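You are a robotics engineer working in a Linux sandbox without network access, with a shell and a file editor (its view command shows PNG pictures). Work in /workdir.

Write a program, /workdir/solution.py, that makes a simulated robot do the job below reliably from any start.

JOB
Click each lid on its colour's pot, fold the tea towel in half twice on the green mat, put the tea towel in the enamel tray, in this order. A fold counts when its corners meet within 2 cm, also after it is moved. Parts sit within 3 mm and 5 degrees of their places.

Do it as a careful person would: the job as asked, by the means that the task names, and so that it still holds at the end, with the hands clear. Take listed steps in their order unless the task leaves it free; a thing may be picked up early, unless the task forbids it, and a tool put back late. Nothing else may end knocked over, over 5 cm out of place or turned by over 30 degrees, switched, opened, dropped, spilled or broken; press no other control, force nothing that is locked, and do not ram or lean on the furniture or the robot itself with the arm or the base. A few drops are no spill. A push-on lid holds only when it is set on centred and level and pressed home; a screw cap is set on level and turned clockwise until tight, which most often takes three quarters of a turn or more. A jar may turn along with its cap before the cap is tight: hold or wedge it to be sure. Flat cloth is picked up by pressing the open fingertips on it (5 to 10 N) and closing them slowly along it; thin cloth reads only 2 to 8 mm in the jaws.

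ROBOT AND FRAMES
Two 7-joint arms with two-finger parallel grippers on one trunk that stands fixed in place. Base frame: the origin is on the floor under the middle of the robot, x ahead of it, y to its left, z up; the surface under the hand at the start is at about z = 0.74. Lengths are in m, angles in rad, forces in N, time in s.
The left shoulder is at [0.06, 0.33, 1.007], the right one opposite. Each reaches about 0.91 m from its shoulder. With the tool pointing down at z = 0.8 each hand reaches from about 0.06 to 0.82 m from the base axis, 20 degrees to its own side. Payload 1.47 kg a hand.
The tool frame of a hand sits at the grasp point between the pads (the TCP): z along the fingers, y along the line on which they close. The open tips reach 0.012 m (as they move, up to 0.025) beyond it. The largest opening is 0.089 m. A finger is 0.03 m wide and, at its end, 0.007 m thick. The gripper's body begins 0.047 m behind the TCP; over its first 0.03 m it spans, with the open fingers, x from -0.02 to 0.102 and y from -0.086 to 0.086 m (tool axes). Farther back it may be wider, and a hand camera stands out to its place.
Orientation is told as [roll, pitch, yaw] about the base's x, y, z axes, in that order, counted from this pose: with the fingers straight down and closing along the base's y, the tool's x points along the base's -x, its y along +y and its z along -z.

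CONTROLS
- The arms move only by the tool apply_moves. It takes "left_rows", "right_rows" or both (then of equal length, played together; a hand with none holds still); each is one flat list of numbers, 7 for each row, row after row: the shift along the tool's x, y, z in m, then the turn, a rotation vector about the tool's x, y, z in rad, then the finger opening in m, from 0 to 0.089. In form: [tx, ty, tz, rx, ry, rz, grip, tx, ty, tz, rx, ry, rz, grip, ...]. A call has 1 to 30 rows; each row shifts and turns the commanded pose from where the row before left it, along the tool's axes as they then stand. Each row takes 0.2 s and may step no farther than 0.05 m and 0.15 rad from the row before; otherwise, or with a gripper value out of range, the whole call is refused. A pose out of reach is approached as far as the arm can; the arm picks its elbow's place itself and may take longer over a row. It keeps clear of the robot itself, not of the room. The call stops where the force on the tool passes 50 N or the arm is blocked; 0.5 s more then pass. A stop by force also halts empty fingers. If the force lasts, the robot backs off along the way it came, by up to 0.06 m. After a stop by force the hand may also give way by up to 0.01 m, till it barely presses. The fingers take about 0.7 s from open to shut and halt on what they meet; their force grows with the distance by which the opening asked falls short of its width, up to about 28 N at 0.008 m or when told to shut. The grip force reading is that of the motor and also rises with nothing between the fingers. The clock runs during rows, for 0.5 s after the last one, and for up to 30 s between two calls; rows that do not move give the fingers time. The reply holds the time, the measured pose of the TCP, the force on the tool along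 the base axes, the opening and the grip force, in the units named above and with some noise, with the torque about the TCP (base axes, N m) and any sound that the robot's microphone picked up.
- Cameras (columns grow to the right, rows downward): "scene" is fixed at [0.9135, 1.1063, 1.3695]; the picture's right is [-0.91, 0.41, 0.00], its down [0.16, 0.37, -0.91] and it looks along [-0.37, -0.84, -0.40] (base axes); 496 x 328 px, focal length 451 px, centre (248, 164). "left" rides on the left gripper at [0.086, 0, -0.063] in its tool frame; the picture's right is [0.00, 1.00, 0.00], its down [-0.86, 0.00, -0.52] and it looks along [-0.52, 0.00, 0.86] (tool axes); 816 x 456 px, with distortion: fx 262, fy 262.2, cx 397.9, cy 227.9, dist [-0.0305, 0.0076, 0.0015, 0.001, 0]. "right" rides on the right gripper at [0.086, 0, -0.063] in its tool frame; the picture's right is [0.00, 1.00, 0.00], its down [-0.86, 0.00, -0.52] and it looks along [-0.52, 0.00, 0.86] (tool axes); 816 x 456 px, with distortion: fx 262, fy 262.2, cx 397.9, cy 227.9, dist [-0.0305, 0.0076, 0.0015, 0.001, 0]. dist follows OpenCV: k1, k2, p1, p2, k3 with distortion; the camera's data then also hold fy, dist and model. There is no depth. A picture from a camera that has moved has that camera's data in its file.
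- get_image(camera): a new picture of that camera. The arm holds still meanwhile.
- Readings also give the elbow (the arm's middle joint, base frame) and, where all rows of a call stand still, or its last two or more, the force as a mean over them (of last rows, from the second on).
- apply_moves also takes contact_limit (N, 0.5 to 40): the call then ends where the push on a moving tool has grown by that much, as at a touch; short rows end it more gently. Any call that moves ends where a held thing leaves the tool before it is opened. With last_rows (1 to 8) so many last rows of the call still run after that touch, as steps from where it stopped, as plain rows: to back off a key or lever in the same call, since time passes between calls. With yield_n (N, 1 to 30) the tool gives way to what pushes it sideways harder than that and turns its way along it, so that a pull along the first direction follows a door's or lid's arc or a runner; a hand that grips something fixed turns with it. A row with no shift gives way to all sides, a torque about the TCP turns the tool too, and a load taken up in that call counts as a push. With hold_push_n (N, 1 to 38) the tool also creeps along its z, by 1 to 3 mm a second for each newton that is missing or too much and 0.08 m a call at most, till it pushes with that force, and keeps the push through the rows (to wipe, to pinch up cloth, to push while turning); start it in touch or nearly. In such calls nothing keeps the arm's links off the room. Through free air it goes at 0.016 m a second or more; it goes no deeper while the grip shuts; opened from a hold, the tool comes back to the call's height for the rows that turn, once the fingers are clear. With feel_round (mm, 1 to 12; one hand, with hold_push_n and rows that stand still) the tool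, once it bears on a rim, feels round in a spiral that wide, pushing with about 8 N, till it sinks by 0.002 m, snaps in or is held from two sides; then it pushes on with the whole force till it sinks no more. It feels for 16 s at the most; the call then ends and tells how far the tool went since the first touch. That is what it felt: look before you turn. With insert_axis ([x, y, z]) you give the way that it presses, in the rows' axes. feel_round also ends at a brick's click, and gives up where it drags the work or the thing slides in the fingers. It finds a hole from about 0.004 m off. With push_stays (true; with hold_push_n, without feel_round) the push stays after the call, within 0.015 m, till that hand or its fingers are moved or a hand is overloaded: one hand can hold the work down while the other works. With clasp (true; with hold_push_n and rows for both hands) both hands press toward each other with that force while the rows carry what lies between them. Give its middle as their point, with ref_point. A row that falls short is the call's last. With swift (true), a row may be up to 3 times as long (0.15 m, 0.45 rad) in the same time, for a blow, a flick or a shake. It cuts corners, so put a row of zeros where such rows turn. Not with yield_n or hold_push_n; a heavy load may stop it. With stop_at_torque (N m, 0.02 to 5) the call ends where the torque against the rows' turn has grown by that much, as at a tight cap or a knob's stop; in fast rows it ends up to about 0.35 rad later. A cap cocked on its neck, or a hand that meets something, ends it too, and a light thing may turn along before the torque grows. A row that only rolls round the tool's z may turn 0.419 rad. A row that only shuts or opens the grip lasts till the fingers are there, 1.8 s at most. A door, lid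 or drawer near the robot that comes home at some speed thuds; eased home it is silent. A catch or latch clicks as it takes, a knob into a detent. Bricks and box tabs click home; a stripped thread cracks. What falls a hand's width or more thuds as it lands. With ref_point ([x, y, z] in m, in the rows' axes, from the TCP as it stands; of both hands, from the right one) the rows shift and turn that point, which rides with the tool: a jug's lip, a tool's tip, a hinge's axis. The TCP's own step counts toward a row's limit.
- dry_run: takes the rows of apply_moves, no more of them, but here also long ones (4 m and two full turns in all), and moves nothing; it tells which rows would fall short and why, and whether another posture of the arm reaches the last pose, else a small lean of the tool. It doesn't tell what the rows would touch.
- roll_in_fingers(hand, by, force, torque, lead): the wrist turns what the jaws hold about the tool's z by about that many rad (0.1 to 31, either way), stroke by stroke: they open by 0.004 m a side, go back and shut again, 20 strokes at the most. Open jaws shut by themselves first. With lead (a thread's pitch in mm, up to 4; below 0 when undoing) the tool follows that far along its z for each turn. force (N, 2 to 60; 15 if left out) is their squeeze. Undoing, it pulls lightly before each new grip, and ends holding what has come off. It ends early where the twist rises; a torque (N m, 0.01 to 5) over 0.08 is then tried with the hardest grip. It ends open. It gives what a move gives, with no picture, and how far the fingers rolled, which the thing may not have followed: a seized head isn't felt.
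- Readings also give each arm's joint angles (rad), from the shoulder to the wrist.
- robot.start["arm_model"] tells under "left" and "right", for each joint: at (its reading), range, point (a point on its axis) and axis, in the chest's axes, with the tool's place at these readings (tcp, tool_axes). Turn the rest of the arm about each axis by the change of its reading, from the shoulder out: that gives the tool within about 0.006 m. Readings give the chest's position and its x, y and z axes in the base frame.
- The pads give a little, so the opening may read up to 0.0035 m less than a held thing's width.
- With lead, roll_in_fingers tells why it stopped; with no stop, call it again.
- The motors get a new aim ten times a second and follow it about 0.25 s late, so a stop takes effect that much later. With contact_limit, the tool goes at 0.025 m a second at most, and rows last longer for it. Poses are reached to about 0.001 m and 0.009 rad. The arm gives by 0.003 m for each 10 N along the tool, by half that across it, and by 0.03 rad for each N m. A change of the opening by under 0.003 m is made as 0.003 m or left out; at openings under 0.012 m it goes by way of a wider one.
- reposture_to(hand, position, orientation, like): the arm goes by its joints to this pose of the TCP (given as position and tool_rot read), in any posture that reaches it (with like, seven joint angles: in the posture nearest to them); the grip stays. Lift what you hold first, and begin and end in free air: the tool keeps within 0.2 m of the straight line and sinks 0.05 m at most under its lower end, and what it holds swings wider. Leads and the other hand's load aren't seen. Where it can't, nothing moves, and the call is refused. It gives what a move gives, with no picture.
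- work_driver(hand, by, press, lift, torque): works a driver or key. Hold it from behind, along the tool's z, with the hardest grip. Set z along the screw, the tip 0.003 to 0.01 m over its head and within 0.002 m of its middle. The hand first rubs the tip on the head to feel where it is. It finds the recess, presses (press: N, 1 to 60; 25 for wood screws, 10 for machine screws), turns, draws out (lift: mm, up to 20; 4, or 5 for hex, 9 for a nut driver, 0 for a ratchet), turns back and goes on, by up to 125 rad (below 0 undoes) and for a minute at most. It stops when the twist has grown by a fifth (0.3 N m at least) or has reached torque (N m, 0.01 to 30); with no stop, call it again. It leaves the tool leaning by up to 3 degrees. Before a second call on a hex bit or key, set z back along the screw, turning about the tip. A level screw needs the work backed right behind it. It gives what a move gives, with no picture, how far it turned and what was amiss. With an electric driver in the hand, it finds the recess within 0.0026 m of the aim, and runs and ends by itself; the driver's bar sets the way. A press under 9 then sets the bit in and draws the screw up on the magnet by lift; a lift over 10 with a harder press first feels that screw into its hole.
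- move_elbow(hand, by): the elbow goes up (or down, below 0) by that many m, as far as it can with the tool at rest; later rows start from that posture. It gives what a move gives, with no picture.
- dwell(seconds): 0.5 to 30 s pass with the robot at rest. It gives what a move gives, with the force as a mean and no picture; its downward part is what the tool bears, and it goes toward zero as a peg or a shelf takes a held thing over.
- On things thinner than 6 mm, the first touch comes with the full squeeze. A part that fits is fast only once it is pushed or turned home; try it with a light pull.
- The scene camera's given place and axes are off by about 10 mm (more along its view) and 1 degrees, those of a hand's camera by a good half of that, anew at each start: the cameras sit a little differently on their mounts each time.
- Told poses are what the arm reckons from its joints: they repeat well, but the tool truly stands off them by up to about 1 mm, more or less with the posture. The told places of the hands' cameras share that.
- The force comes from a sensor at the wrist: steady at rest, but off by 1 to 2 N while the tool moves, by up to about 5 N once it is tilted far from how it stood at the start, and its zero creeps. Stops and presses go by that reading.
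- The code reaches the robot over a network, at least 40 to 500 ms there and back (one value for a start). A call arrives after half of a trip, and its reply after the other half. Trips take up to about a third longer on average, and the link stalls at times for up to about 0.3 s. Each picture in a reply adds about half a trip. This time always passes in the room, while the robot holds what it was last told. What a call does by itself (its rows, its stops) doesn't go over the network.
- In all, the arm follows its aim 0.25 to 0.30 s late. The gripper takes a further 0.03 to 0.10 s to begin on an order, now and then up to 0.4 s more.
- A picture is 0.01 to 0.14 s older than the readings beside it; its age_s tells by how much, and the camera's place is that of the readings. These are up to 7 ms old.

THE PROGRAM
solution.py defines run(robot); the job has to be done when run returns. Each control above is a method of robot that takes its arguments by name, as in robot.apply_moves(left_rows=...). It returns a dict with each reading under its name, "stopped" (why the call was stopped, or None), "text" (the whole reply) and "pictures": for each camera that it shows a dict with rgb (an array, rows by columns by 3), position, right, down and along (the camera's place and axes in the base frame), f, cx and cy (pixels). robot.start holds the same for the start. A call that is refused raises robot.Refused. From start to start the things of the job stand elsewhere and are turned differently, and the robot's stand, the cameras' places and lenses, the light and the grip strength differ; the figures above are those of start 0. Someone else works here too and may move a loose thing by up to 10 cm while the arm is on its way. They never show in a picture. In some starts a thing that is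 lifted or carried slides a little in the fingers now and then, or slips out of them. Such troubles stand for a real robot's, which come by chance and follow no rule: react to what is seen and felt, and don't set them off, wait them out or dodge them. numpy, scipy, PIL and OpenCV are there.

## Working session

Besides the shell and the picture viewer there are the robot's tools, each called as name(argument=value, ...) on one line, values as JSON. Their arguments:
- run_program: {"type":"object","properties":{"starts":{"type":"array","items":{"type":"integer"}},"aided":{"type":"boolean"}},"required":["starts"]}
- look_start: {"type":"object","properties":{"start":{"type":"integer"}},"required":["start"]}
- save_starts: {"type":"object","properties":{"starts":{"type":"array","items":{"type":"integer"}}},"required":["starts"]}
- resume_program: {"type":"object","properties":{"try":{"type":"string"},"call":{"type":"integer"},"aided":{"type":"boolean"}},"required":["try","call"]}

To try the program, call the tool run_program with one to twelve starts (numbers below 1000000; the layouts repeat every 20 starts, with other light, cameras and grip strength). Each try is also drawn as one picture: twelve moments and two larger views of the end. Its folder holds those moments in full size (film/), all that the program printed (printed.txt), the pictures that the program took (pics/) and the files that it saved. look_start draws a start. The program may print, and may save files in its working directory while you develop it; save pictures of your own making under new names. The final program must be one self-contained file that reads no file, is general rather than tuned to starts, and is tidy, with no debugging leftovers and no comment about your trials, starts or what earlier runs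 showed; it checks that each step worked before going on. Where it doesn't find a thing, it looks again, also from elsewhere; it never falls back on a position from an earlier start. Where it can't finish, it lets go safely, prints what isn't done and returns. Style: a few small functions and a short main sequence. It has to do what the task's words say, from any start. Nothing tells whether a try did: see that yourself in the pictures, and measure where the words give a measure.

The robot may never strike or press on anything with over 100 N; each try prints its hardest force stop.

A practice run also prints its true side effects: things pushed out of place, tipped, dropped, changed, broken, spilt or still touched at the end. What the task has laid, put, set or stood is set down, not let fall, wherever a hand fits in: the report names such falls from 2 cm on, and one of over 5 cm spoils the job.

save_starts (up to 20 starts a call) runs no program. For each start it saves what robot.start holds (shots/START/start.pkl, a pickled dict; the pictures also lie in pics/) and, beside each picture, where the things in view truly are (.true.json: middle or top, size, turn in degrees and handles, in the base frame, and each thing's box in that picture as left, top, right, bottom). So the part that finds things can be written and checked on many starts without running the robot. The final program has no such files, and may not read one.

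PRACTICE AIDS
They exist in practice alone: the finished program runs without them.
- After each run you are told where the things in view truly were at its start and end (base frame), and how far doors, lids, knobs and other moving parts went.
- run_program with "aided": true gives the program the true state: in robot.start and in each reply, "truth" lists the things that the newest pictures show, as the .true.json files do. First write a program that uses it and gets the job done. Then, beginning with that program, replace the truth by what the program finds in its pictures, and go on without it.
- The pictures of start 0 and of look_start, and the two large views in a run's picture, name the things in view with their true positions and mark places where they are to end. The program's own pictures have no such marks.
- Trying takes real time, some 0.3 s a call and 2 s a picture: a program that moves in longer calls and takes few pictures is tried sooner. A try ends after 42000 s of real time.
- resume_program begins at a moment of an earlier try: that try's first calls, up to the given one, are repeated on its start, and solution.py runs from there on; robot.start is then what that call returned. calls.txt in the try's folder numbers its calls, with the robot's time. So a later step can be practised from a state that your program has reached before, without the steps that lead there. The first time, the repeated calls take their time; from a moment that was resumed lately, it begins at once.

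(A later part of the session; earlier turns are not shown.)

View /workdir/dev/v1.png

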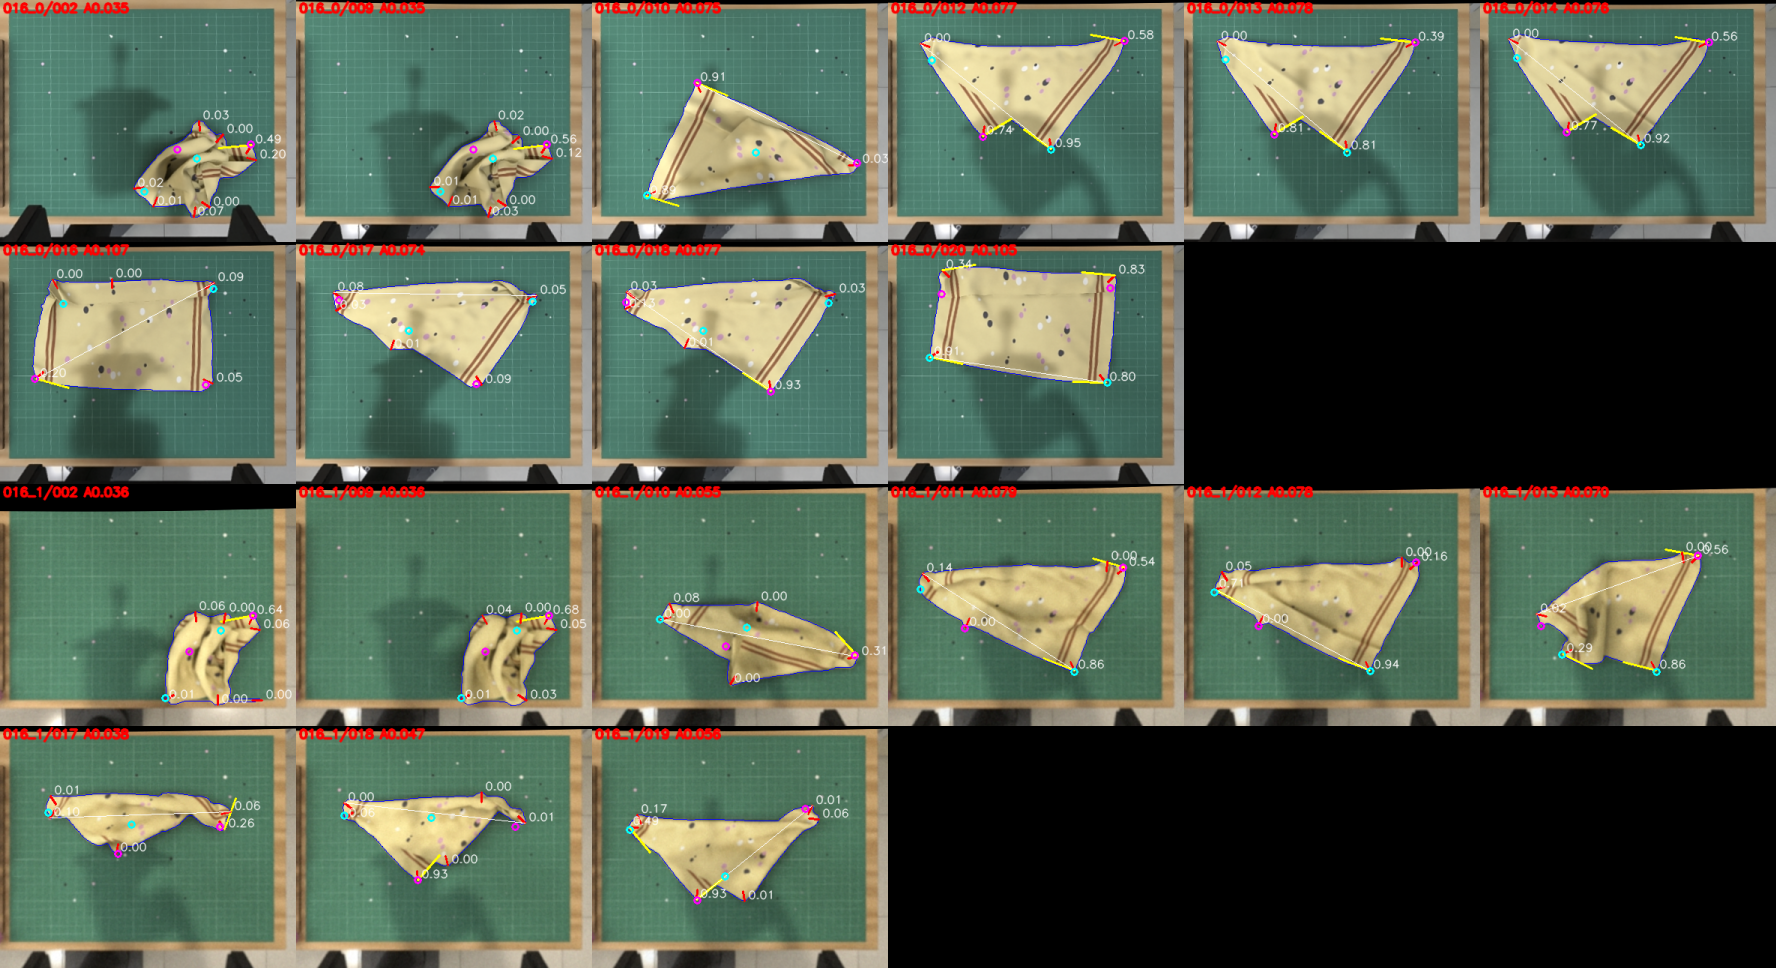

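View /workdir/dev/v2.png

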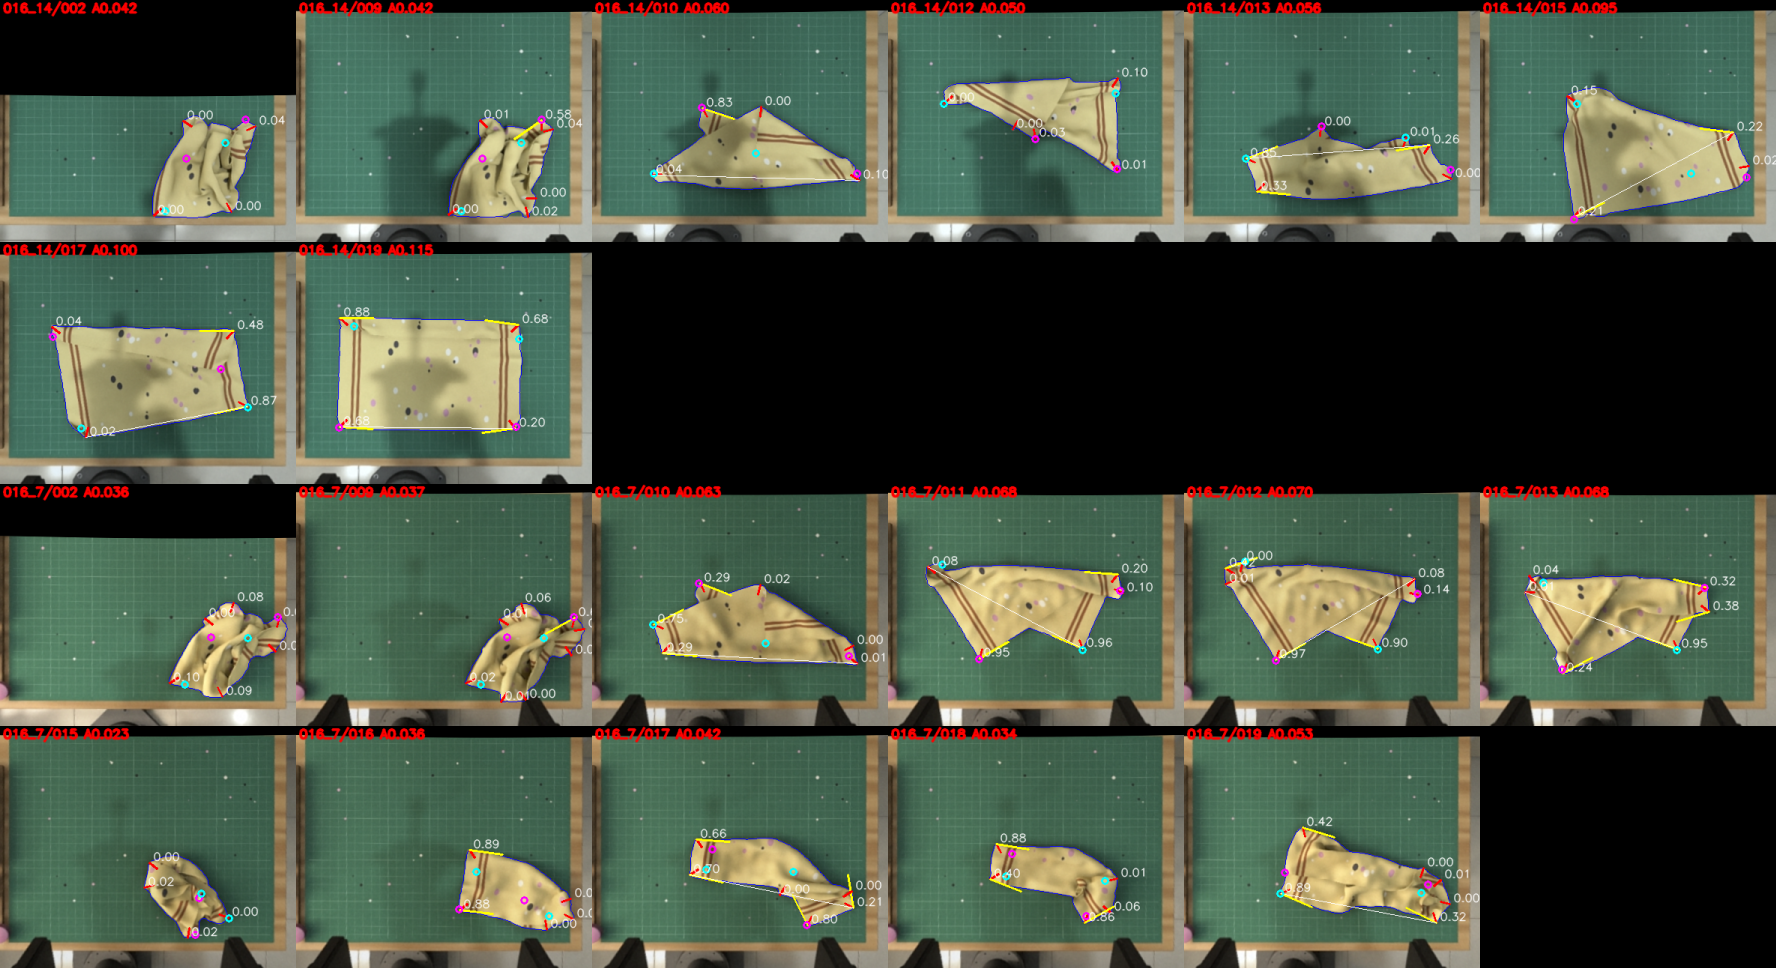

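```bash
cd /workdir && for s in 0 1 9 14 17 7; do echo "== $s"; grep -E "hold_push|out of reach|left the tool|blocked|^> (drag|lay)|open [01]" runs/016_start$s/log.txt | sed -E 's/\[\[.*\]\] //; s/ real [0-9]+//; s/\{.hold_push_n.: 7\}//; s/out of reach.*/OOR/' | tail -n +9 | cut -c1-200; done
```

```text
== 0
  #14 shot009_right open 0.25 d [127, 142, 176, 158, 75, 278]
> drag_out [0.4045, -0.4697], [-0.839, 0.5441]
  #17 t=22.0 r [0.4062, -0.4705, 0.7671] [0.0, 0.0, -2.14] F[-1.8, -0.2, 7.7] gap 0.0024 28.4  
  #23 shot010_right open 0.55 d [295, 243, 429, 280, 219, 508]
  #26 t=46.7 l [0.5504, -0.1426, 0.7657] [-0.0, 0.01, 1.98] F[-1.8, -1.7, 7.3] gap 0.0019 24.8 r [0.3769, -0.4959, 0.7672] [-0.0, 0.01, -3.05] F[0.3, 2.0, 6.5] gap 0.0024 27.9  
> lay_out 0.2830, 0.0100
  #32 t=60.5 l [0.6857, -0.0149, 0.8752] [-0.0, 0.0, 2.44] F[-0.1, 0.1, 0.1] gap 0.0888 0.1 r [0.6873, -0.4039, 0.8999] [0.0, -0.0, -2.59] F[0.4, -0.3, 0.0] gap 0.0888 0.1   left hand OOR
  #33 shot011_right open 0.86 d [304, 281, 407, 289, 388, 503]
  #36 t=71.6 l [0.3968, -0.096, 0.7661] [0.01, 0.0, -2.4] F[-0.1, 0.2, 7.6] gap 0.0024 28.3 r [0.6641, -0.4027, 0.7663] [-0.0, 0.01, 2.64] F[-0.4, 1.3, 6.1] gap 0.0019 24.6  
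> lay_out 0.2830, 0.0100
  #43 shot012_right open 0.56 d [219, 313, 410, 356, 167, 463]
  #46 t=99.7 l [0.6602, 0.0149, 0.7684] [0.0, 0.0, 2.81] F[-1.7, -2.9, 7.2] gap 0.0067 4.5 r [0.4395, -0.2683, 0.7662] [-0.0, -0.01, 1.73] F[1.3, 1.0, 5.4] gap 0.0000 22.4  
  #52 shot013_right open 0.57 d [215, 310, 403, 368, 180, 457]
  #55 t=116.1 l [0.6634, 0.0162, 0.7678] [0.01, 0.01, 2.7] F[-2.7, -2.8, 8.3] gap 0.0060 17.0 r [0.4331, -0.2667, 0.7661] [-0.01, -0.0, 1.76] F[0.9, 0.8, 5.7] gap 0.0000 20.4  
  #61 shot014_right open 0.56 d [214, 295, 403, 363, 180, 461]
  #64 t=138.2 l [0.667, 0.0258, 0.7682] [0.01, -0.0, 2.72] F[-2.6, -3.6, 7.0] gap 0.0072 8.2 r [0.4497, -0.2577, 0.7664] [-0.0, 0.0, 1.81] F[1.9, 1.4, 8.1] gap 0.0019 28.0  
> lay_out 0.2830, 0.0100
  #69 t=149.3 l [0.6836, -0.0382, 0.7997] [0.0, 0.0, -2.91] F[0.2, 0.0, 0.3] gap 0.0276 0.1 r [0.6882, -0.3821, 0.8043] [0.0, 0.0, 2.46] F[-0.1, -0.4, -0.5] gap 0.0276 0.0   left hand OOR
  #70 t=150.8 l [0.6826, -0.0374, 0.8216] [0.0, 0.0, -2.91] F[0.3, 0.0, 0.2] gap 0.0888 0.1 r [0.6884, -0.382, 0.8997] [-0.0, 0.0, 2.46] F[-0.3, -0.5, 0.0] gap 0.0883 0.1   left hand OOR
  #71 shot015_right open 0.77 d [201, 227, 417, 355, 484, 389]
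  #74 t=159.7 l [0.4671, 0.0084, 0.7659] [0.0, -0.0, -2.56] F[-0.2, -0.5, 6.6] gap 0.0024 27.6 r [0.2812, -0.3735, 0.7642] [0.01, 0.0, 1.29] F[-1.0, 1.3, 10.8] gap 0.0000 19.3  
  #80 shot016_right open 0.78 d [193, 229, 410, 361, 479, 393]
  #83 t=178.1 l [0.4607, 0.0139, 0.766] [0.01, 0.0, -2.38] F[-0.1, -0.2, 7.9] gap 0.0024 28.2 r [0.6618, -0.3743, 0.7673] [0.0, 0.0, -2.57] F[-0.8, -0.4, 7.5] gap 0.0056 27.9  
> lay_out 0.2830, 0.0100
  #90 shot017_right open 0.53 d [181, 240, 385, 305, 463, 207]
  #93 t=203.2 l [0.6364, 0.0063, 0.7663] [0.01, 0.01, 2.51] F[-0.4, -1.6, 7.0] gap 0.0029 27.9 r [0.6335, -0.4361, 0.7669] [0.0, 0.0, -2.77] F[0.4, 0.6, 7.0] gap 0.0100 26.8  
> lay_out 0.2830, 0.0100
  #100 shot018_right open 0.56 d [199, 253, 409, 307, 486, 217]
  #103 t=232.2 l [0.637, 0.0156, 0.7666] [-0.0, 0.01, 2.35] F[-0.2, -2.7, 5.5] gap 0.0060 3.1 r [0.4401, -0.3047, 0.7662] [-0.01, 0.0, 1.77] F[0.7, 0.1, 8.0] gap 0.0024 27.7  
> lay_out 0.2830, 0.0100
  #109 t=247.1 l [0.6864, -0.0267, 0.8398] [0.0, 0.0, 2.9] F[0.1, -0.3, 0.8] gap 0.0883 0.0 r [0.6867, -0.3946, 0.8998] [0.0, 0.0, 2.33] F[-0.1, -0.6, -0.2] gap 0.0888 0.1   left hand OOR
  #110 shot019_right open 0.75 d [153, 228, 401, 429, 449, 460]
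  #113 t=259.7 l [0.6545, 0.0402, 0.764] [0.0, 0.0, -2.41] F[-1.8, 1.1, 6.8] gap 0.0000 19.5 r [0.6644, -0.4044, 0.7677] [0.0, 0.0, -2.3] F[0.2, -0.3, 7.0] gap 0.0060 3.7  
  #119 shot020_right open 0.76 d [155, 228, 406, 432, 452, 466]
  #122 t=277.7 l [0.51, -0.0028, 0.7659] [0.02, 0.0, -2.51] F[0.0, -2.1, 5.9] gap 0.0024 28.0 r [0.454, -0.3858, 0.7663] [-0.01, 0.0, 2.28] F[-0.2, 1.8, 7.5] gap 0.0024 25.9  
> lay_out 0.2830, 0.0100
== 1
  #14 shot009_right open 0.25 d [124, 99, 176, 215, 107, 287]
> drag_out [0.5349, -0.4774], [-0.8938, 0.4484]
  #17 t=19.1 r [0.538, -0.4776, 0.7669] [0.01, 0.0, -2.04] F[-1.1, 0.4, 8.0] gap 0.0029 27.3  
  #23 shot010_right open 0.40 d [170, 267, 310, 208, 66, 474]
  #26 t=46.4 l [0.553, -0.0697, 0.7667] [0.01, 0.01, -2.91] F[0.1, -1.2, 7.4] gap 0.0068 7.9 r [0.4526, -0.497, 0.7667] [-0.01, -0.0, -3.04] F[0.4, 2.1, 6.4] gap 0.0055 3.2  
> lay_out 0.2830, 0.0100
  #33 shot011_right open 0.57 d [140, 276, 408, 418, 283, 488]
  #36 t=69.2 l [0.6377, 0.0187, 0.7659] [0.0, 0.01, 2.25] F[-1.8, -1.1, 7.8] gap 0.0029 27.9 r [0.4437, -0.3181, 0.7659] [-0.0, 0.0, 2.03] F[0.9, 0.3, 5.6] gap 0.0000 23.0  
  #42 shot012_right open 0.56 d [133, 283, 409, 419, 289, 489]
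  #45 t=91.7 l [0.6237, 0.0182, 0.7665] [0.01, 0.0, -2.9] F[-0.7, -2.3, 7.2] gap 0.0047 3.3 r [0.4454, -0.3154, 0.7657] [-0.01, -0.0, 1.96] F[-0.9, 1.5, 8.5] gap 0.0008 26.9  
> lay_out 0.2830, 0.0100
  #46 t=93.5 l [0.6009, 0.0167, 0.8607] [-0.01, -0.0, -2.85] F[0.0, 0.1, -0.2] gap 0.0029 27.5 r [0.4392, -0.3235, 0.8635] [0.0, 0.0, 2.01] F[0.1, 0.1, 0.0] gap 0.0000 18.9  stopped in row 3 (right ha
  #53 shot013_right open 0.51 d [85, 296, 413, 230, 298, 404]
  #56 t=117.1 l [0.5525, -0.0402, 0.7658] [0.0, 0.01, 2.91] F[-1.5, 0.5, 8.1] gap 0.0055 2.9 r [0.6826, -0.3895, 0.7658] [0.01, 0.0, -2.33] F[-0.4, 1.3, 6.1] gap 0.0032 27.1  
> lay_out 0.2830, 0.0100
  #62 t=129.9 l [0.6869, -0.022, 0.8537] [-0.0, 0.0, 2.55] F[-0.3, 0.4, 0.2] gap 0.0887 0.0 r [0.689, -0.3999, 0.9] [0.0, 0.0, -2.68] F[0.2, -0.2, 0.1] gap 0.0887 0.1   left hand OOR
  #63 shot014_right open 0.88 d [220, 284, 407, 427, 483, 488]
  #66 t=138.6 l [0.4446, -0.0693, 0.765] [0.01, -0.0, -2.55] F[-1.0, 0.4, 7.7] gap 0.0025 28.2 r [0.6733, -0.3945, 0.7661] [0.0, 0.0, -2.28] F[-1.1, 1.4, 8.1] gap 0.0032 27.3  
> lay_out 0.2830, 0.0100
  #72 t=153.4 l [0.6868, -0.011, 0.8882] [0.0, 0.01, 3.12] F[-0.2, 0.1, 0.3] gap 0.0887 0.1 r [0.6883, -0.4111, 0.9006] [0.0, 0.0, -2.9] F[0.4, 0.0, 0.2] gap 0.0887 0.0   left hand OOR
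  #73 shot015_right open 0.56 d [302, 276, 350, 396, 120, 462]
  #76 t=166.6 l [0.4876, -0.1515, 0.7649] [0.01, -0.01, -1.69] F[1.9, 0.2, 7.7] gap 0.0021 27.9 r [0.6966, -0.3896, 0.7664] [0.0, 0.01, -1.86] F[-2.3, 2.2, 8.0] gap 0.0072 5.6  
> lay_out 0.2830, 0.0100
  #81 t=178.5 l [0.6792, -0.0538, 0.7949] [0.02, 0.01, -2.41] F[-0.2, 0.6, 0.3] gap 0.0279 0.1 r [0.6866, -0.3691, 0.8028] [0.0, -0.0, -2.58] F[0.1, 0.2, 0.1] gap 0.0276 0.1   left hand OOR
  #82 t=179.9 l [0.6777, -0.0534, 0.8183] [0.02, 0.0, -2.41] F[0.0, 0.2, 0.1] gap 0.0883 0.1 r [0.6869, -0.3686, 0.9002] [0.0, -0.0, -2.58] F[0.7, -0.2, 0.0] gap 0.0887 0.0   left hand OOR
  #83 shot016_right open 0.38 d [216, 259, 343, 149, 133, 388]
  #86 t=194.4 l [0.4503, -0.0703, 0.7659] [0.0, -0.0, -2.07] F[-0.9, 1.1, 7.7] gap 0.0065 4.4 r [0.6651, -0.368, 0.7663] [0.0, 0.01, -2.33] F[-0.2, 1.2, 6.1] gap 0.0065 4.5  
> lay_out 0.2830, 0.0100
  #93 shot017_right open 0.28 d [193, 211, 253, 202, 78, 412]
  #96 t=225.0 l [0.6703, -0.0137, 0.7663] [0.01, 0.0, -2.15] F[1.2, -0.8, 7.2] gap 0.0032 28.3 r [0.6604, -0.4113, 0.7681] [-0.0, 0.01, -2.92] F[0.6, 0.4, 5.8] gap 0.0080 24.4  
> lay_out 0.2830, 0.0100
  #103 shot018_right open 0.34 d [235, 204, 267, 209, 153, 411]
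  #106 t=255.2 l [0.6728, -0.0178, 0.766] [0.0, 0.01, 2.48] F[-1.1, -1.4, 6.9] gap 0.0084 13.1 r [0.6555, -0.4135, 0.7672] [-0.0, -0.0, 2.36] F[0.3, 1.4, 7.3] gap 0.0055 3.2  
> lay_out 0.2830, 0.0100
  #113 shot019_right open 0.41 d [234, 253, 340, 253, 87, 423]
  #116 t=286.5 l [0.4774, -0.136, 0.7649] [-0.0, 0.01, 1.49] F[-1.1, 1.2, 8.3] gap 0.0025 27.9 r [0.6589, -0.3979, 0.7674] [0.0, 0.0, -1.99] F[-1.0, 1.1, 6.8] gap 0.0080 10.1  
> lay_out 0.2830, 0.0100
  #121 t=297.6 l [0.6826, -0.0488, 0.7987] [-0.02, -0.0, 0.88] F[-0.3, 0.3, 0.1] gap 0.0279 0.1 r [0.6881, -0.3723, 0.8046] [0.0, 0.0, -2.6] F[0.0, -0.1, -0.3] gap 0.0279 0.1   left hand OOR
  #122 t=298.7 l [0.681, -0.0477, 0.8204] [-0.02, 0.0, 0.88] F[-0.1, 0.4, 0.2] gap 0.0883 0.0 r [0.6886, -0.3722, 0.8997] [0.0, 0.0, -2.6] F[-0.1, -0.1, 0.2] gap 0.0887 0.0   left hand OOR
  #123 shot020_right open 0.32 d [159, 252, 361, 167, 213, 404]
  #126 t=310.9 l [0.4758, -0.0632, 0.7661] [0.01, 0.0, -2.02] F[0.9, -0.8, 6.6] gap 0.0055 3.0 r [0.6647, -0.3772, 0.7684] [-0.0, 0.0, -2.72] F[-0.7, 1.4, 7.8] gap 0.0065 7.0  
> lay_out 0.2830, 0.0100
== 9
  #14 shot009_right open 0.27 d [118, 90, 185, 216, 121, 285]
> drag_out [0.4112, -0.5616], [0.329, 0.9443]
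  #17 t=26.4 r [0.4129, -0.564, 0.7679] [-0.0, 0.01, 2.81] F[1.3, 0.9, 6.5] gap 0.0080 9.1  
  #23 shot010_right open 0.48 d [214, 299, 193, 275, 484, 78]
  #26 t=47.8 l [0.4724, -0.1918, 0.766] [0.01, 0.01, 2.9] F[0.1, 1.3, 7.5] gap 0.0024 27.4 r [0.5281, -0.6254, 0.7659] [0.0, -0.0, -2.65] F[-0.7, 1.2, 8.2] gap 0.0019 27.5  
> lay_out 0.2830, 0.0100
  #33 shot011_right open 0.59 d [299, 312, 420, 390, 505, 142]
  #36 t=76.0 l [0.6368, -0.078, 0.7669] [0.0, 0.01, 2.26] F[-3.8, -3.7, 6.7] gap 0.0029 27.7 r [0.4032, -0.372, 0.7662] [-0.01, -0.0, 1.69] F[2.8, 4.4, 6.4] gap 0.0024 27.7  
> lay_out 0.2830, 0.0100
  #42 t=91.7 l [0.6831, -0.1245, 0.8273] [0.09, 0.18, 2.94] F[-0.1, 0.2, 0.0] gap 0.0883 0.1 r [0.6856, -0.4922, 0.8996] [0.0, 0.0, 2.36] F[0.0, 0.5, -0.3] gap 0.0888 0.0   left hand OOR
  #43 shot012_right open 0.44 d [294, 231, 410, 210, 488, 149]
  #46 t=105.1 l [0.6022, -0.1384, 0.7644] [0.04, -0.02, -1.88] F[-3.5, 1.3, 8.1] gap 0.0000 22.4 r [0.66, -0.4991, 0.7673] [0.0, 0.0, -2.26] F[0.0, 0.3, 6.8] gap 0.0064 2.6  
  #52 shot013_right open 0.43 d [292, 222, 405, 211, 483, 138]
  #55 t=130.4 l [0.6648, -0.1328, 0.7677] [0.1, 0.22, 2.91] F[0.7, 1.3, 5.7] gap 0.0029 27.9 r [0.6667, -0.502, 0.7672] [0.0, 0.0, -2.11] F[-0.7, 0.7, 6.4] gap 0.0067 6.0  
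> lay_out 0.2830, 0.0100
  #61 t=145.7 l [0.6826, -0.1233, 0.8395] [0.08, 0.19, 2.9] F[-0.1, 0.3, 0.1] gap 0.0888 0.1 r [0.6868, -0.4908, 0.9002] [0.0, 0.0, -2.12] F[0.1, 0.3, -0.1] gap 0.0888 0.0   left hand OOR
  #62 shot014_right open 0.46 d [290, 236, 412, 223, 485, 142]
> drag_out [0.4481, -0.5056], [0.671, 0.7415]
  #65 t=154.8 r [0.4492, -0.5057, 0.7658] [-0.0, 0.0, 2.4] F[-0.2, 1.1, 6.7] gap 0.0019 28.1  
  #70 t=168.1 l [0.6803, -0.1219, 0.8627] [0.08, 0.18, 2.9] F[-0.1, 0.1, 0.1] gap 0.0888 0.1 r [0.4583, -0.5868, 0.9002] [-0.0, 0.0, -3.14] F[0.3, 0.3, -0.3] gap 0.0883 0.0   left hand OOR
  #71 shot015_right open 0.37 d [63, 222, 160, 320, 382, 98]
  #74 t=180.8 l [0.4694, -0.252, 0.767] [0.02, 0.0, -3.05] F[-0.7, -5.4, 6.6] gap 0.0035 7.4 r [0.4569, -0.5737, 0.7671] [-0.0, 0.0, -2.97] F[0.0, 5.7, 8.0] gap 0.0077 26.0  
> lay_out 0.2830, 0.0100
  #80 t=195.2 l [0.6806, -0.151, 0.8772] [0.21, 0.2, -3.0] F[0.3, 0.0, 0.1] gap 0.0888 0.1 r [0.6882, -0.4639, 0.8996] [0.0, 0.0, -2.93] F[0.5, 0.1, 0.1] gap 0.0888 0.1   left hand OOR
  #81 shot016_right open 0.62 d [125, 256, 303, 322, 396, 320]
  #84 t=203.2 l [0.4861, -0.0794, 0.7666] [0.01, -0.0, -1.92] F[1.6, -0.1, 6.3] gap 0.0000 21.1 r [0.6609, -0.4515, 0.7666] [0.0, -0.0, -1.87] F[-0.3, 0.4, 7.2] gap 0.0125 26.8  
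  #90 shot017_right open 0.62 d [128, 272, 310, 320, 417, 305]
  #93 t=224.1 l [0.4996, -0.0934, 0.7672] [0.01, -0.0, -2.77] F[-0.3, -0.1, 6.7] gap 0.0056 4.2 r [0.6833, -0.46, 0.7666] [-0.0, 0.0, -1.74] F[-2.1, 0.8, 7.3] gap 0.0096 26.6  
> lay_out 0.2830, 0.0100
  #99 t=239.4 l [0.6464, -0.0791, 0.876] [0.0, 0.01, 3.05] F[-0.1, 0.1, 0.0] gap 0.0888 0.1 r [0.649, -0.5389, 0.9001] [0.0, -0.0, -2.2] F[0.4, 0.3, -0.2] gap 0.0883 0.0   left hand OOR
  #100 shot018_right open 0.50 d [233, 293, 361, 353, 483, 135]
> drag_out [0.6448, -0.5249], [-0.104, 0.9946]
  #103 t=246.1 r [0.647, -0.5236, 0.7659] [0.0, 0.01, -3.03] F[0.0, 1.0, 6.9] gap 0.0019 28.1  
  #108 t=259.0 l [0.6456, -0.079, 0.886] [0.0, 0.0, 3.05] F[-0.2, 0.1, 0.0] gap 0.0888 0.0 r [0.4618, -0.5904, 0.8992] [-0.0, 0.0, 3.14] F[-0.1, 0.2, -0.4] gap 0.0888 0.0   left hand OOR
  #109 shot019_right open 0.50 d [167, 184, 301, 346, 485, 170]
  #112 t=268.8 l [0.4507, -0.2336, 0.7676] [0.01, 0.0, -2.78] F[0.9, -2.5, 6.5] gap 0.0008 27.9 r [0.4623, -0.5919, 0.7657] [0.0, 0.01, -2.84] F[-1.0, 1.0, 8.8] gap 0.0024 28.1  
> lay_out 0.2830, 0.0100
  #120 shot020_right open 0.22 d [156, 94, 91, 90, 159, 143]
> drag_out [0.3439, -0.4562], [0.7886, -0.615]
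  #123 t=290.9 r [0.3454, -0.4566, 0.7671] [0.01, -0.0, -2.23] F[1.2, -0.8, 6.4] gap 0.0000 23.5  
== 14
  #14 shot009_right open 0.30 d [135, 93, 169, 225, 117, 291]
> drag_out [0.7094, -0.4195], [-1.0, 0.0039]
  #17 t=31.4 r [0.7098, -0.4209, 0.7672] [0.0, 0.0, -1.57] F[-1.5, -0.1, 6.9] gap 0.0056 4.4  
  #23 shot010_right open 0.42 d [196, 248, 405, 249, 169, 489]
  #26 t=55.1 l [0.602, -0.0023, 0.7667] [0.01, 0.0, -3.1] F[0.0, -1.3, 7.5] gap 0.0099 26.1 r [0.6033, -0.4547, 0.7673] [0.0, 0.01, 2.49] F[0.7, 1.5, 7.2] gap 0.0029 27.0  
> lay_out 0.2830, 0.0100
  #31 t=68.8 l [0.7867, 0.0812, 0.8014] [0.06, 0.17, -3.1] F[0.4, 0.1, 0.7] gap 0.0280 0.1 r [0.786, -0.3998, 0.797] [-0.01, 0.02, 2.49] F[0.5, 0.1, -0.2] gap 0.0280 0.1   left hand OOR
  #32 t=70.3 l [0.7841, 0.0816, 0.8503] [0.07, 0.18, -3.1] F[-0.4, 0.3, 0.3] gap 0.0888 0.0 r [0.7836, -0.399, 0.8313] [-0.01, 0.02, 2.49] F[0.0, 0.1, -0.5] gap 0.0883 0.0   left hand OOR
  #33 shot011_right open 0.56 d [313, 229, 411, 403, 197, 497]
  #36 t=79.5 l [0.7864, 0.0726, 0.7684] [0.04, 0.27, 2.93] F[-1.9, -1.5, 7.0] gap 0.0013 26.5 r [0.6411, -0.2679, 0.7664] [-0.01, -0.0, 1.79] F[0.7, 0.6, 7.7] gap 0.0019 27.2  
> lay_out 0.2830, 0.0100
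  #39 t=91.4 l [0.7989, 0.0451, 0.7717] [0.23, 0.35, -2.91] F[-0.3, 0.2, 0.1] gap 0.0000 21.7 r [0.8054, -0.3629, 0.775] [-0.12, 0.1, 2.18] F[0.4, 0.1, 0.9] gap 0.0016 27.4  stopped in row 17 (left ha
  #45 shot012_right open 0.36 d [234, 181, 209, 412, 221, 444]
> drag_out [0.6306, -0.3683], [0.8122, 0.5834]
  #48 t=116.0 r [0.6311, -0.3701, 0.7673] [-0.0, 0.01, 2.19] F[-0.5, 0.4, 6.9] gap 0.0048 6.5  
  #54 shot013_right open 0.40 d [198, 133, 326, 387, 204, 492]
  #57 t=144.7 l [0.6332, -0.0033, 0.7656] [0.0, 0.0, 2.71] F[-0.1, 0.2, 7.1] gap 0.0051 3.3 r [0.6524, -0.4053, 0.7678] [0.01, 0.0, -2.1] F[-0.9, 0.7, 7.2] gap 0.0045 3.9  
> lay_out 0.2830, 0.0100
  #62 t=158.6 l [0.779, 0.054, 0.7928] [-0.02, 0.22, 2.66] F[-0.5, 0.0, -0.2] gap 0.0275 0.0 r [0.7824, -0.3744, 0.792] [0.0, -0.0, -2.14] F[0.4, 0.6, 0.0] gap 0.0280 0.2   right hand OOR
  #63 t=161.0 l [0.777, 0.0554, 0.8999] [-0.02, 0.23, 2.66] F[-0.2, -0.1, 0.1] gap 0.0888 0.0 r [0.7798, -0.3744, 0.8389] [0.01, -0.0, -2.15] F[-0.3, -0.3, 0.0] gap 0.0888 0.1   right hand OOR
  #64 shot014_right open 0.68 d [307, 107, 419, 409, 326, 514]
> drag_out [0.6886, -0.423], [0.4549, 0.8906]
  #67 t=174.8 r [0.6921, -0.4219, 0.7661] [-0.0, 0.01, 2.67] F[1.0, 1.9, 7.2] gap 0.0040 3.9  
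  #73 shot015_right open 0.69 d [276, 133, 425, 319, 300, 442]
  #76 t=199.3 l [0.5171, -0.0741, 0.7657] [0.01, -0.0, -2.22] F[-0.2, 0.4, 6.8] gap 0.0019 27.0 r [0.6847, -0.4255, 0.7673] [-0.0, -0.0, -2.23] F[-0.8, 1.4, 8.2] gap 0.0112 27.0  
> lay_out 0.2830, 0.0100
  #81 t=213.9 l [0.8231, 0.0354, 0.8024] [0.34, 0.28, -2.62] F[0.1, 0.0, 0.0] gap 0.0280 0.1 r [0.824, -0.3539, 0.7987] [0.08, 0.14, -2.67] F[0.3, 0.5, 0.0] gap 0.0275 0.0   right hand OOR
  #82 t=216.5 l [0.8222, 0.0358, 0.9004] [0.34, 0.28, -2.62] F[0.0, -0.2, 0.1] gap 0.0883 0.0 r [0.8218, -0.3533, 0.8317] [0.08, 0.15, -2.67] F[0.5, 0.5, 0.1] gap 0.0888 0.1   right hand OOR
  #83 shot016_right open 0.73 d [232, 109, 414, 407, 495, 374]
> drag_out [0.6467, -0.3923], [0.5351, 0.8448]
  #86 t=226.0 r [0.6489, -0.3928, 0.766] [0.0, 0.0, 2.57] F[-0.1, 0.1, 6.9] gap 0.0000 22.6  
  #90 shot017_right open 0.73 d [231, 113, 410, 404, 497, 364]
  #93 t=242.5 l [0.577, -0.0443, 0.7653] [-0.01, 0.0, 1.34] F[0.9, -1.4, 6.9] gap 0.0029 26.8 r [0.6386, -0.4036, 0.7663] [-0.0, 0.0, 2.58] F[-1.4, 1.6, 7.2] gap 0.0019 26.8  
> lay_out 0.2830, 0.0100
  #98 t=255.6 l [0.823, 0.023, 0.8] [-0.46, -0.0, 1.17] F[-0.2, -0.1, 0.4] gap 0.0280 0.0 r [0.8236, -0.3399, 0.7969] [-0.11, 0.13, 2.4] F[0.2, 0.4, -0.2] gap 0.0280 0.1   right hand OOR
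  #99 t=257.4 l [0.822, 0.0236, 0.9] [-0.46, -0.0, 1.17] F[0.2, -0.1, 0.1] gap 0.0883 0.1 r [0.8219, -0.3391, 0.8374] [-0.11, 0.13, 2.4] F[0.4, 0.5, 0.0] gap 0.0883 0.0   right hand OOR
  #100 shot018_right open 0.86 d [248, 245, 425, 394, 496, 458]
  #103 t=268.1 l [0.769, 0.087, 0.7658] [0.11, 0.14, -2.8] F[-1.3, 2.5, 6.6] gap 0.0000 21.6 r [0.8049, -0.3433, 0.7677] [0.13, 0.09, -2.17] F[-1.4, 0.6, 7.4] gap 0.0019 27.0  
  #109 shot019_right open 0.84 d [246, 210, 424, 397, 480, 457]
  #112 t=291.4 l [0.5927, 0.0425, 0.766] [0.0, -0.01, -2.36] F[0.3, -2.0, 5.5] gap 0.0045 2.9 r [0.593, -0.3411, 0.766] [-0.0, 0.0, 2.25] F[0.8, 3.4, 6.7] gap 0.0029 27.3  
> lay_out 0.2830, 0.0100
  #117 t=305.5 l [0.8237, 0.0317, 0.8025] [0.41, 0.17, -2.33] F[-0.1, 0.0, 0.2] gap 0.0275 0.1 r [0.8229, -0.3489, 0.7973] [-0.13, 0.1, 2.24] F[0.2, 0.1, 0.0] gap 0.0275 0.1   right hand OOR
  #118 t=307.1 l [0.8217, 0.0324, 0.9003] [0.41, 0.17, -2.33] F[0.1, -0.1, 0.8] gap 0.0888 0.0 r [0.8206, -0.3484, 0.8424] [-0.12, 0.11, 2.24] F[0.4, 0.7, 0.2] gap 0.0883 0.1   right hand OOR
  #119 shot020_right open 0.87 d [248, 232, 414, 416, 509, 448]
  #122 t=317.1 l [0.7932, 0.1048, 0.7669] [-0.0, 0.26, 2.86] F[-2.3, 0.3, 7.4] gap 0.0000 22.2 r [0.5284, -0.3173, 0.766] [-0.0, -0.0, 2.47] F[1.4, 1.2, 5.9] gap 0.0000 21.4  
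== 17
  #14 shot009_right open 0.25 d [114, 105, 168, 187, 94, 271]
> drag_out [0.4253, -0.4738], [-0.9923, -0.1242]
  #17 t=31.9 r [0.4261, -0.4755, 0.7674] [-0.0, -0.0, 1.7] F[-1.0, 0.0, 6.5] gap 0.0043 27.6  
  #23 shot010_right open 0.50 d [120, 103, 395, 367, 297, 457]
  #26 t=60.5 l [0.3813, -0.1173, 0.7662] [0.02, 0.0, -2.47] F[1.0, -4.2, 7.6] gap 0.0043 3.8 r [0.3792, -0.4945, 0.767] [0.0, 0.0, -2.95] F[-0.6, 5.6, 7.7] gap 0.0053 5.8  
> lay_out 0.2830, 0.0100
  #32 t=75.6 l [0.686, -0.0228, 0.8521] [0.0, 0.01, -2.46] F[0.3, 0.1, 0.1] gap 0.0883 0.0 r [0.6861, -0.3869, 0.8996] [-0.0, -0.0, -2.94] F[0.6, -0.2, 0.2] gap 0.0888 0.1   left hand OOR
  #33 shot011_right open 0.80 d [238, 206, 401, 434, 485, 459]
  #36 t=90.1 l [0.4321, -0.0369, 0.7659] [0.01, -0.0, -2.44] F[1.0, -3.0, 6.0] gap 0.0053 4.7 r [0.462, -0.4277, 0.7661] [-0.01, 0.0, 2.51] F[-0.8, 2.6, 8.4] gap 0.0040 2.9  
> lay_out 0.2830, 0.0100
  #37 t=91.8 l [0.4299, -0.0342, 0.848] [-0.01, -0.0, -2.44] F[0.2, -0.1, 0.0] gap 0.0029 27.8 r [0.4573, -0.4263, 0.8502] [0.01, 0.0, 2.5] F[0.4, -0.3, -0.2] gap 0.0000 22.6  stopped in row 3 (right 
  #44 shot012_right open 0.72 d [194, 199, 417, 298, 485, 282]
  #47 t=116.8 l [0.6364, 0.011, 0.7666] [0.0, 0.01, 2.47] F[-0.3, -4.5, 5.5] gap 0.0032 6.3 r [0.6465, -0.3806, 0.767] [0.0, -0.0, -2.36] F[-0.3, 2.1, 8.3] gap 0.0040 4.2  
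> lay_out 0.2830, 0.0100
  #53 t=133.6 l [0.6861, -0.0145, 0.8762] [-0.0, 0.0, 2.44] F[0.2, -0.3, 0.2] gap 0.0883 0.1 r [0.689, -0.3979, 0.9005] [0.0, 0.0, -2.39] F[0.1, -0.2, -0.3] gap 0.0883 0.1   left hand OOR
  #54 shot013_right open 0.83 d [229, 223, 412, 423, 484, 465]
  #57 t=148.5 l [0.4285, -0.1453, 0.766] [0.0, 0.0, -2.3] F[1.3, -1.3, 6.1] gap 0.0043 3.6 r [0.6552, -0.4028, 0.7668] [0.0, 0.01, -2.39] F[-1.9, 1.4, 7.3] gap 0.0036 27.7  
> lay_out 0.2830, 0.0100
  #63 t=165.4 l [0.6863, -0.0326, 0.8055] [0.0, 0.0, -3.02] F[0.3, -0.2, 0.0] gap 0.0888 0.1 r [0.6881, -0.3812, 0.9002] [0.0, 0.0, -3.11] F[0.2, 0.0, 0.0] gap 0.0888 0.1   left hand OOR
  #64 shot014_right open 0.50 d [195, 238, 324, 195, 88, 369]
  #67 t=176.1 l [0.5297, 0.0278, 0.7663] [0.01, 0.0, -2.49] F[0.0, -0.9, 8.3] gap 0.0000 17.2 r [0.6663, -0.3702, 0.7663] [-0.0, 0.01, -2.99] F[-0.9, 2.1, 7.6] gap 0.0040 28.4  
  #73 shot015_right open 0.51 d [192, 235, 334, 220, 99, 385]
  #76 t=200.0 l [0.4304, -0.1712, 0.7658] [-0.0, 0.01, 1.87] F[2.0, -0.4, 5.8] gap 0.0019 27.9 r [0.6772, -0.3724, 0.7668] [0.0, 0.0, -2.91] F[-0.3, 0.4, 6.8] gap 0.0065 9.2  
> lay_out 0.2830, 0.0100
  #82 t=218.9 l [0.6853, -0.0307, 0.8396] [-0.01, -0.0, 0.98] F[0.1, -0.1, 0.1] gap 0.0888 0.0 r [0.6869, -0.3833, 0.9] [0.0, 0.0, 2.48] F[0.1, 0.0, -0.2] gap 0.0888 0.1   left hand OOR
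  #83 shot016_right open 0.41 d [213, 255, 390, 203, 152, 433]
  #86 t=230.0 l [0.6038, 0.0165, 0.7644] [-0.0, -0.0, 2.92] F[-0.9, -0.6, 6.8] gap 0.0000 18.7 r [0.6953, -0.3859, 0.7667] [0.0, 0.0, -1.77] F[0.4, 0.6, 5.7] gap 0.0043 25.1  
  #92 shot017_right open 0.41 d [210, 250, 389, 199, 154, 423]
  #95 t=255.6 l [0.6641, -0.0314, 0.7706] [0.0, 0.01, 2.42] F[0.4, -2.3, 6.7] gap 0.0040 16.6 r [0.7078, -0.4024, 0.7666] [0.01, 0.0, -1.76] F[1.1, 0.7, 6.3] gap 0.0043 4.3  
> lay_out 0.2830, 0.0100
  #101 t=272.9 l [0.6858, -0.018, 0.8635] [0.0, 0.0, 2.29] F[-0.1, -0.5, 0.1] gap 0.0888 0.0 r [0.6866, -0.3945, 0.8998] [0.0, -0.01, -1.87] F[0.3, 0.0, 0.0] gap 0.0888 0.1   left hand OOR
  #102 shot018_right open 0.41 d [157, 235, 388, 167, 163, 387]
> drag_out [0.6592, -0.3879], [0.0986, 0.9951]
  #105 t=286.6 r [0.6602, -0.3888, 0.7689] [0.0, 0.0, 3.04] F[0.5, -0.8, 6.9] gap 0.0067 9.6  
  #110 t=301.7 l [0.6848, -0.0171, 0.8753] [0.0, 0.0, 2.3] F[-0.3, -0.3, 0.3] gap 0.0888 0.0 r [0.3818, -0.4862, 0.9001] [0.0, 0.0, -3.14] F[0.3, 0.0, -0.3] gap 0.0888 0.1   left hand OOR
  #111 shot019_right open 0.49 d [132, 251, 369, 324, 214, 405]
  #114 t=317.0 l [0.371, -0.1213, 0.7666] [0.0, 0.0, -2.83] F[-0.1, -1.5, 6.9] gap 0.0048 3.1 r [0.3934, -0.4925, 0.7678] [0.0, 0.0, 1.4] F[-1.4, 0.2, 6.9] gap 0.0060 9.3  
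> lay_out 0.2830, 0.0100
  #120 t=334.9 l [0.6855, -0.0161, 0.8765] [0.0, 0.0, -2.89] F[-0.4, -0.4, 0.3] gap 0.0883 0.1 r [0.6878, -0.3989, 0.8998] [-0.0, 0.01, 1.34] F[0.7, 0.0, -0.5] gap 0.0888 0.1   left hand OOR
  #121 shot020_right open 0.37 d [167, 240, 388, 214, 178, 455]
  #124 t=348.3 l [0.5626, 0.0086, 0.766] [0.0, 0.0, 2.92] F[-0.8, -0.9, 7.1] gap 0.0016 1.2 r [0.6626, -0.4004, 0.7666] [0.0, 0.0, -1.88] F[-1.2, -0.3, 7.1] gap 0.0056 5.8  
> lay_out 0.2830, 0.0100
== 7
  #14 shot009_right open 0.25 d [129, 97, 167, 193, 97, 276]
> drag_out [0.579, -0.4941], [-0.9684, 0.2495]
  #17 t=27.3 r [0.5816, -0.4951, 0.767] [0.01, 0.0, -1.82] F[-0.5, 0.0, 7.6] gap 0.0039 7.2  
  #23 shot010_right open 0.45 d [148, 202, 400, 273, 215, 475]
  #26 t=54.4 l [0.5362, -0.0147, 0.7674] [0.01, 0.0, -2.27] F[-0.5, 0.5, 7.0] gap 0.0084 4.5 r [0.5059, -0.4508, 0.7669] [-0.01, 0.0, 2.39] F[0.1, 0.5, 6.9] gap 0.0031 21.9  
> lay_out 0.2830, 0.0100
  #33 shot011_right open 0.49 d [243, 167, 374, 393, 248, 430]
  #36 t=83.2 l [0.7082, 0.0531, 0.7681] [0.0, 0.01, 2.39] F[-0.6, -1.0, 7.1] gap 0.0087 4.2 r [0.5496, -0.2893, 0.7661] [-0.0, 0.0, 1.96] F[-0.1, 1.2, 6.9] gap 0.0000 1.9  
  #42 shot012_right open 0.50 d [248, 162, 374, 381, 245, 421]
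  #45 t=105.9 l [0.5238, -0.0597, 0.766] [0.01, -0.0, -1.84] F[1.3, -0.2, 5.9] gap 0.0020 21.8 r [0.6788, -0.3686, 0.7682] [0.0, 0.0, -2.35] F[-0.1, 1.6, 6.9] gap 0.0064 3.4  
> lay_out 0.2830, 0.0100
  #46 t=107.4 l [0.5103, -0.0489, 0.8796] [-0.0, 0.0, -1.92] F[0.3, 0.4, 0.2] gap 0.0020 22.1 r [0.6397, -0.3625, 0.879] [-0.0, -0.0, -2.42] F[-0.1, -0.1, 0.5] gap 0.0000 16.1  stopped in row 4 (right
  #53 shot013_right open 0.49 d [218, 163, 395, 362, 280, 389]
  #56 t=125.1 l [0.6639, 0.0345, 0.7669] [0.0, 0.01, -3.14] F[-1.0, -1.5, 7.3] gap 0.0028 21.6 r [0.5492, -0.2938, 0.7662] [-0.01, 0.0, 1.98] F[1.7, 2.1, 5.5] gap 0.0020 18.9  
> lay_out 0.2830, 0.0100
  #61 t=135.7 l [0.7308, 0.0084, 0.8011] [0.06, 0.06, -2.8] F[0.1, 0.7, 0.4] gap 0.0283 0.0 r [0.7353, -0.3269, 0.8043] [-0.0, 0.0, 2.32] F[0.2, -0.2, 0.2] gap 0.0280 0.0   left hand OOR
  #62 t=137.2 l [0.7288, 0.0084, 0.8388] [0.06, 0.06, -2.8] F[0.1, 0.4, 0.4] gap 0.0888 0.1 r [0.7358, -0.327, 0.9008] [-0.0, 0.0, 2.32] F[0.1, -0.2, -0.1] gap 0.0885 0.0   left hand OOR
  #63 shot014_right open 0.38 d [269, 88, 226, 347, 290, 351]
  #66 t=143.6 l [0.6587, 0.0911, 0.7654] [0.0, 0.0, -2.32] F[0.3, 0.4, 1.3] gap 0.0221 0.2 r [0.7081, -0.3248, 0.7689] [0.0, 0.0, -2.25] F[-0.3, 0.0, 1.9] gap 0.0224 0.1  stopped in row 7 (left hand):
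> lay_out 0.2830, 0.0100
  #74 shot015_right open 0.17 d [90, 24, 90, 97, 107, 88]
> drag_out [0.5801, -0.2075], [-0.6366, -0.7712]
  #77 t=166.1 r [0.5816, -0.2076, 0.7726] [-0.0, 0.0, 2.44] F[0.8, -0.1, 6.3] gap 0.0064 11.1  
  #83 shot016_right open 0.25 d [99, 71, 157, 204, 217, 132]
> drag_out [0.6053, -0.2586], [-0.8351, -0.5501]
  #86 t=188.3 r [0.6043, -0.2592, 0.7669] [0.0, -0.0, 2.15] F[-0.6, -1.5, 8.3] gap 0.0025 19.5  
  #92 shot017_right open 0.31 d [132, 52, 291, 209, 276, 202]
  #95 t=213.1 l [0.577, -0.0902, 0.7693] [0.01, -0.01, -2.49] F[1.2, -1.7, 7.1] gap 0.0076 2.9 r [0.5, -0.4374, 0.7673] [-0.0, 0.01, 2.59] F[0.7, 1.9, 7.0] gap 0.0067 2.8  
> lay_out 0.2830, 0.0100
  #96 t=214.7 l [0.5525, -0.0699, 0.8845] [-0.01, -0.0, -2.45] F[0.1, 0.1, 0.6] gap 0.0000 16.3 r [0.4888, -0.4181, 0.8867] [0.0, -0.01, 2.64] F[0.0, -0.2, 0.1] gap 0.0031 21.8  stopped in row 4 (left
  #103 shot018_right open 0.25 d [96, 56, 233, 236, 214, 232]
> drag_out [0.6193, -0.1028], [-0.8691, -0.4947]
  #106 t=236.2 r [0.6188, -0.1031, 0.7695] [-0.0, 0.0, 2.08] F[-0.1, 0.4, 6.7] gap 0.0067 4.3  
  #112 shot019_right open 0.39 d [52, 27, 345, 340, 333, 355]
  #115 t=258.2 l [0.5304, -0.0865, 0.7664] [0.01, 0.0, -2.72] F[0.4, -0.2, 6.4] gap 0.0025 21.8 r [0.4754, -0.4306, 0.7697] [-0.0, 0.0, 1.89] F[1.2, 0.7, 7.1] gap 0.0104 20.7  
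> lay_out 0.2830, 0.0100
  #120 t=277.8 l [0.7293, 0.0503, 0.8002] [0.0, 0.01, -2.56] F[0.2, 0.2, 0.5] gap 0.0283 0.0 r [0.7349, -0.3693, 0.8031] [0.0, 0.0, 2.06] F[0.1, 0.0, 0.4] gap 0.0283 0.1   left hand OOR
  #121 t=279.2 l [0.7281, 0.0503, 0.826] [0.01, 0.01, -2.56] F[0.0, 0.1, 0.3] gap 0.0888 0.0 r [0.7351, -0.3696, 0.9006] [0.0, 0.0, 2.06] F[0.4, -0.3, 0.4] gap 0.0888 0.0   left hand OOR
  #122 shot020_right open 0.73 d [237, 202, 410, 361, 424, 460]
  #125 t=293.3 l [0.7168, 0.0922, 0.7645] [0.0, -0.0, 2.32] F[-0.4, 1.1, 8.3] gap 0.0000 17.5 r [0.7224, -0.3479, 0.7665] [-0.0, 0.0, -2.32] F[-0.1, 1.2, 6.6] gap 0.0112 21.9  
```

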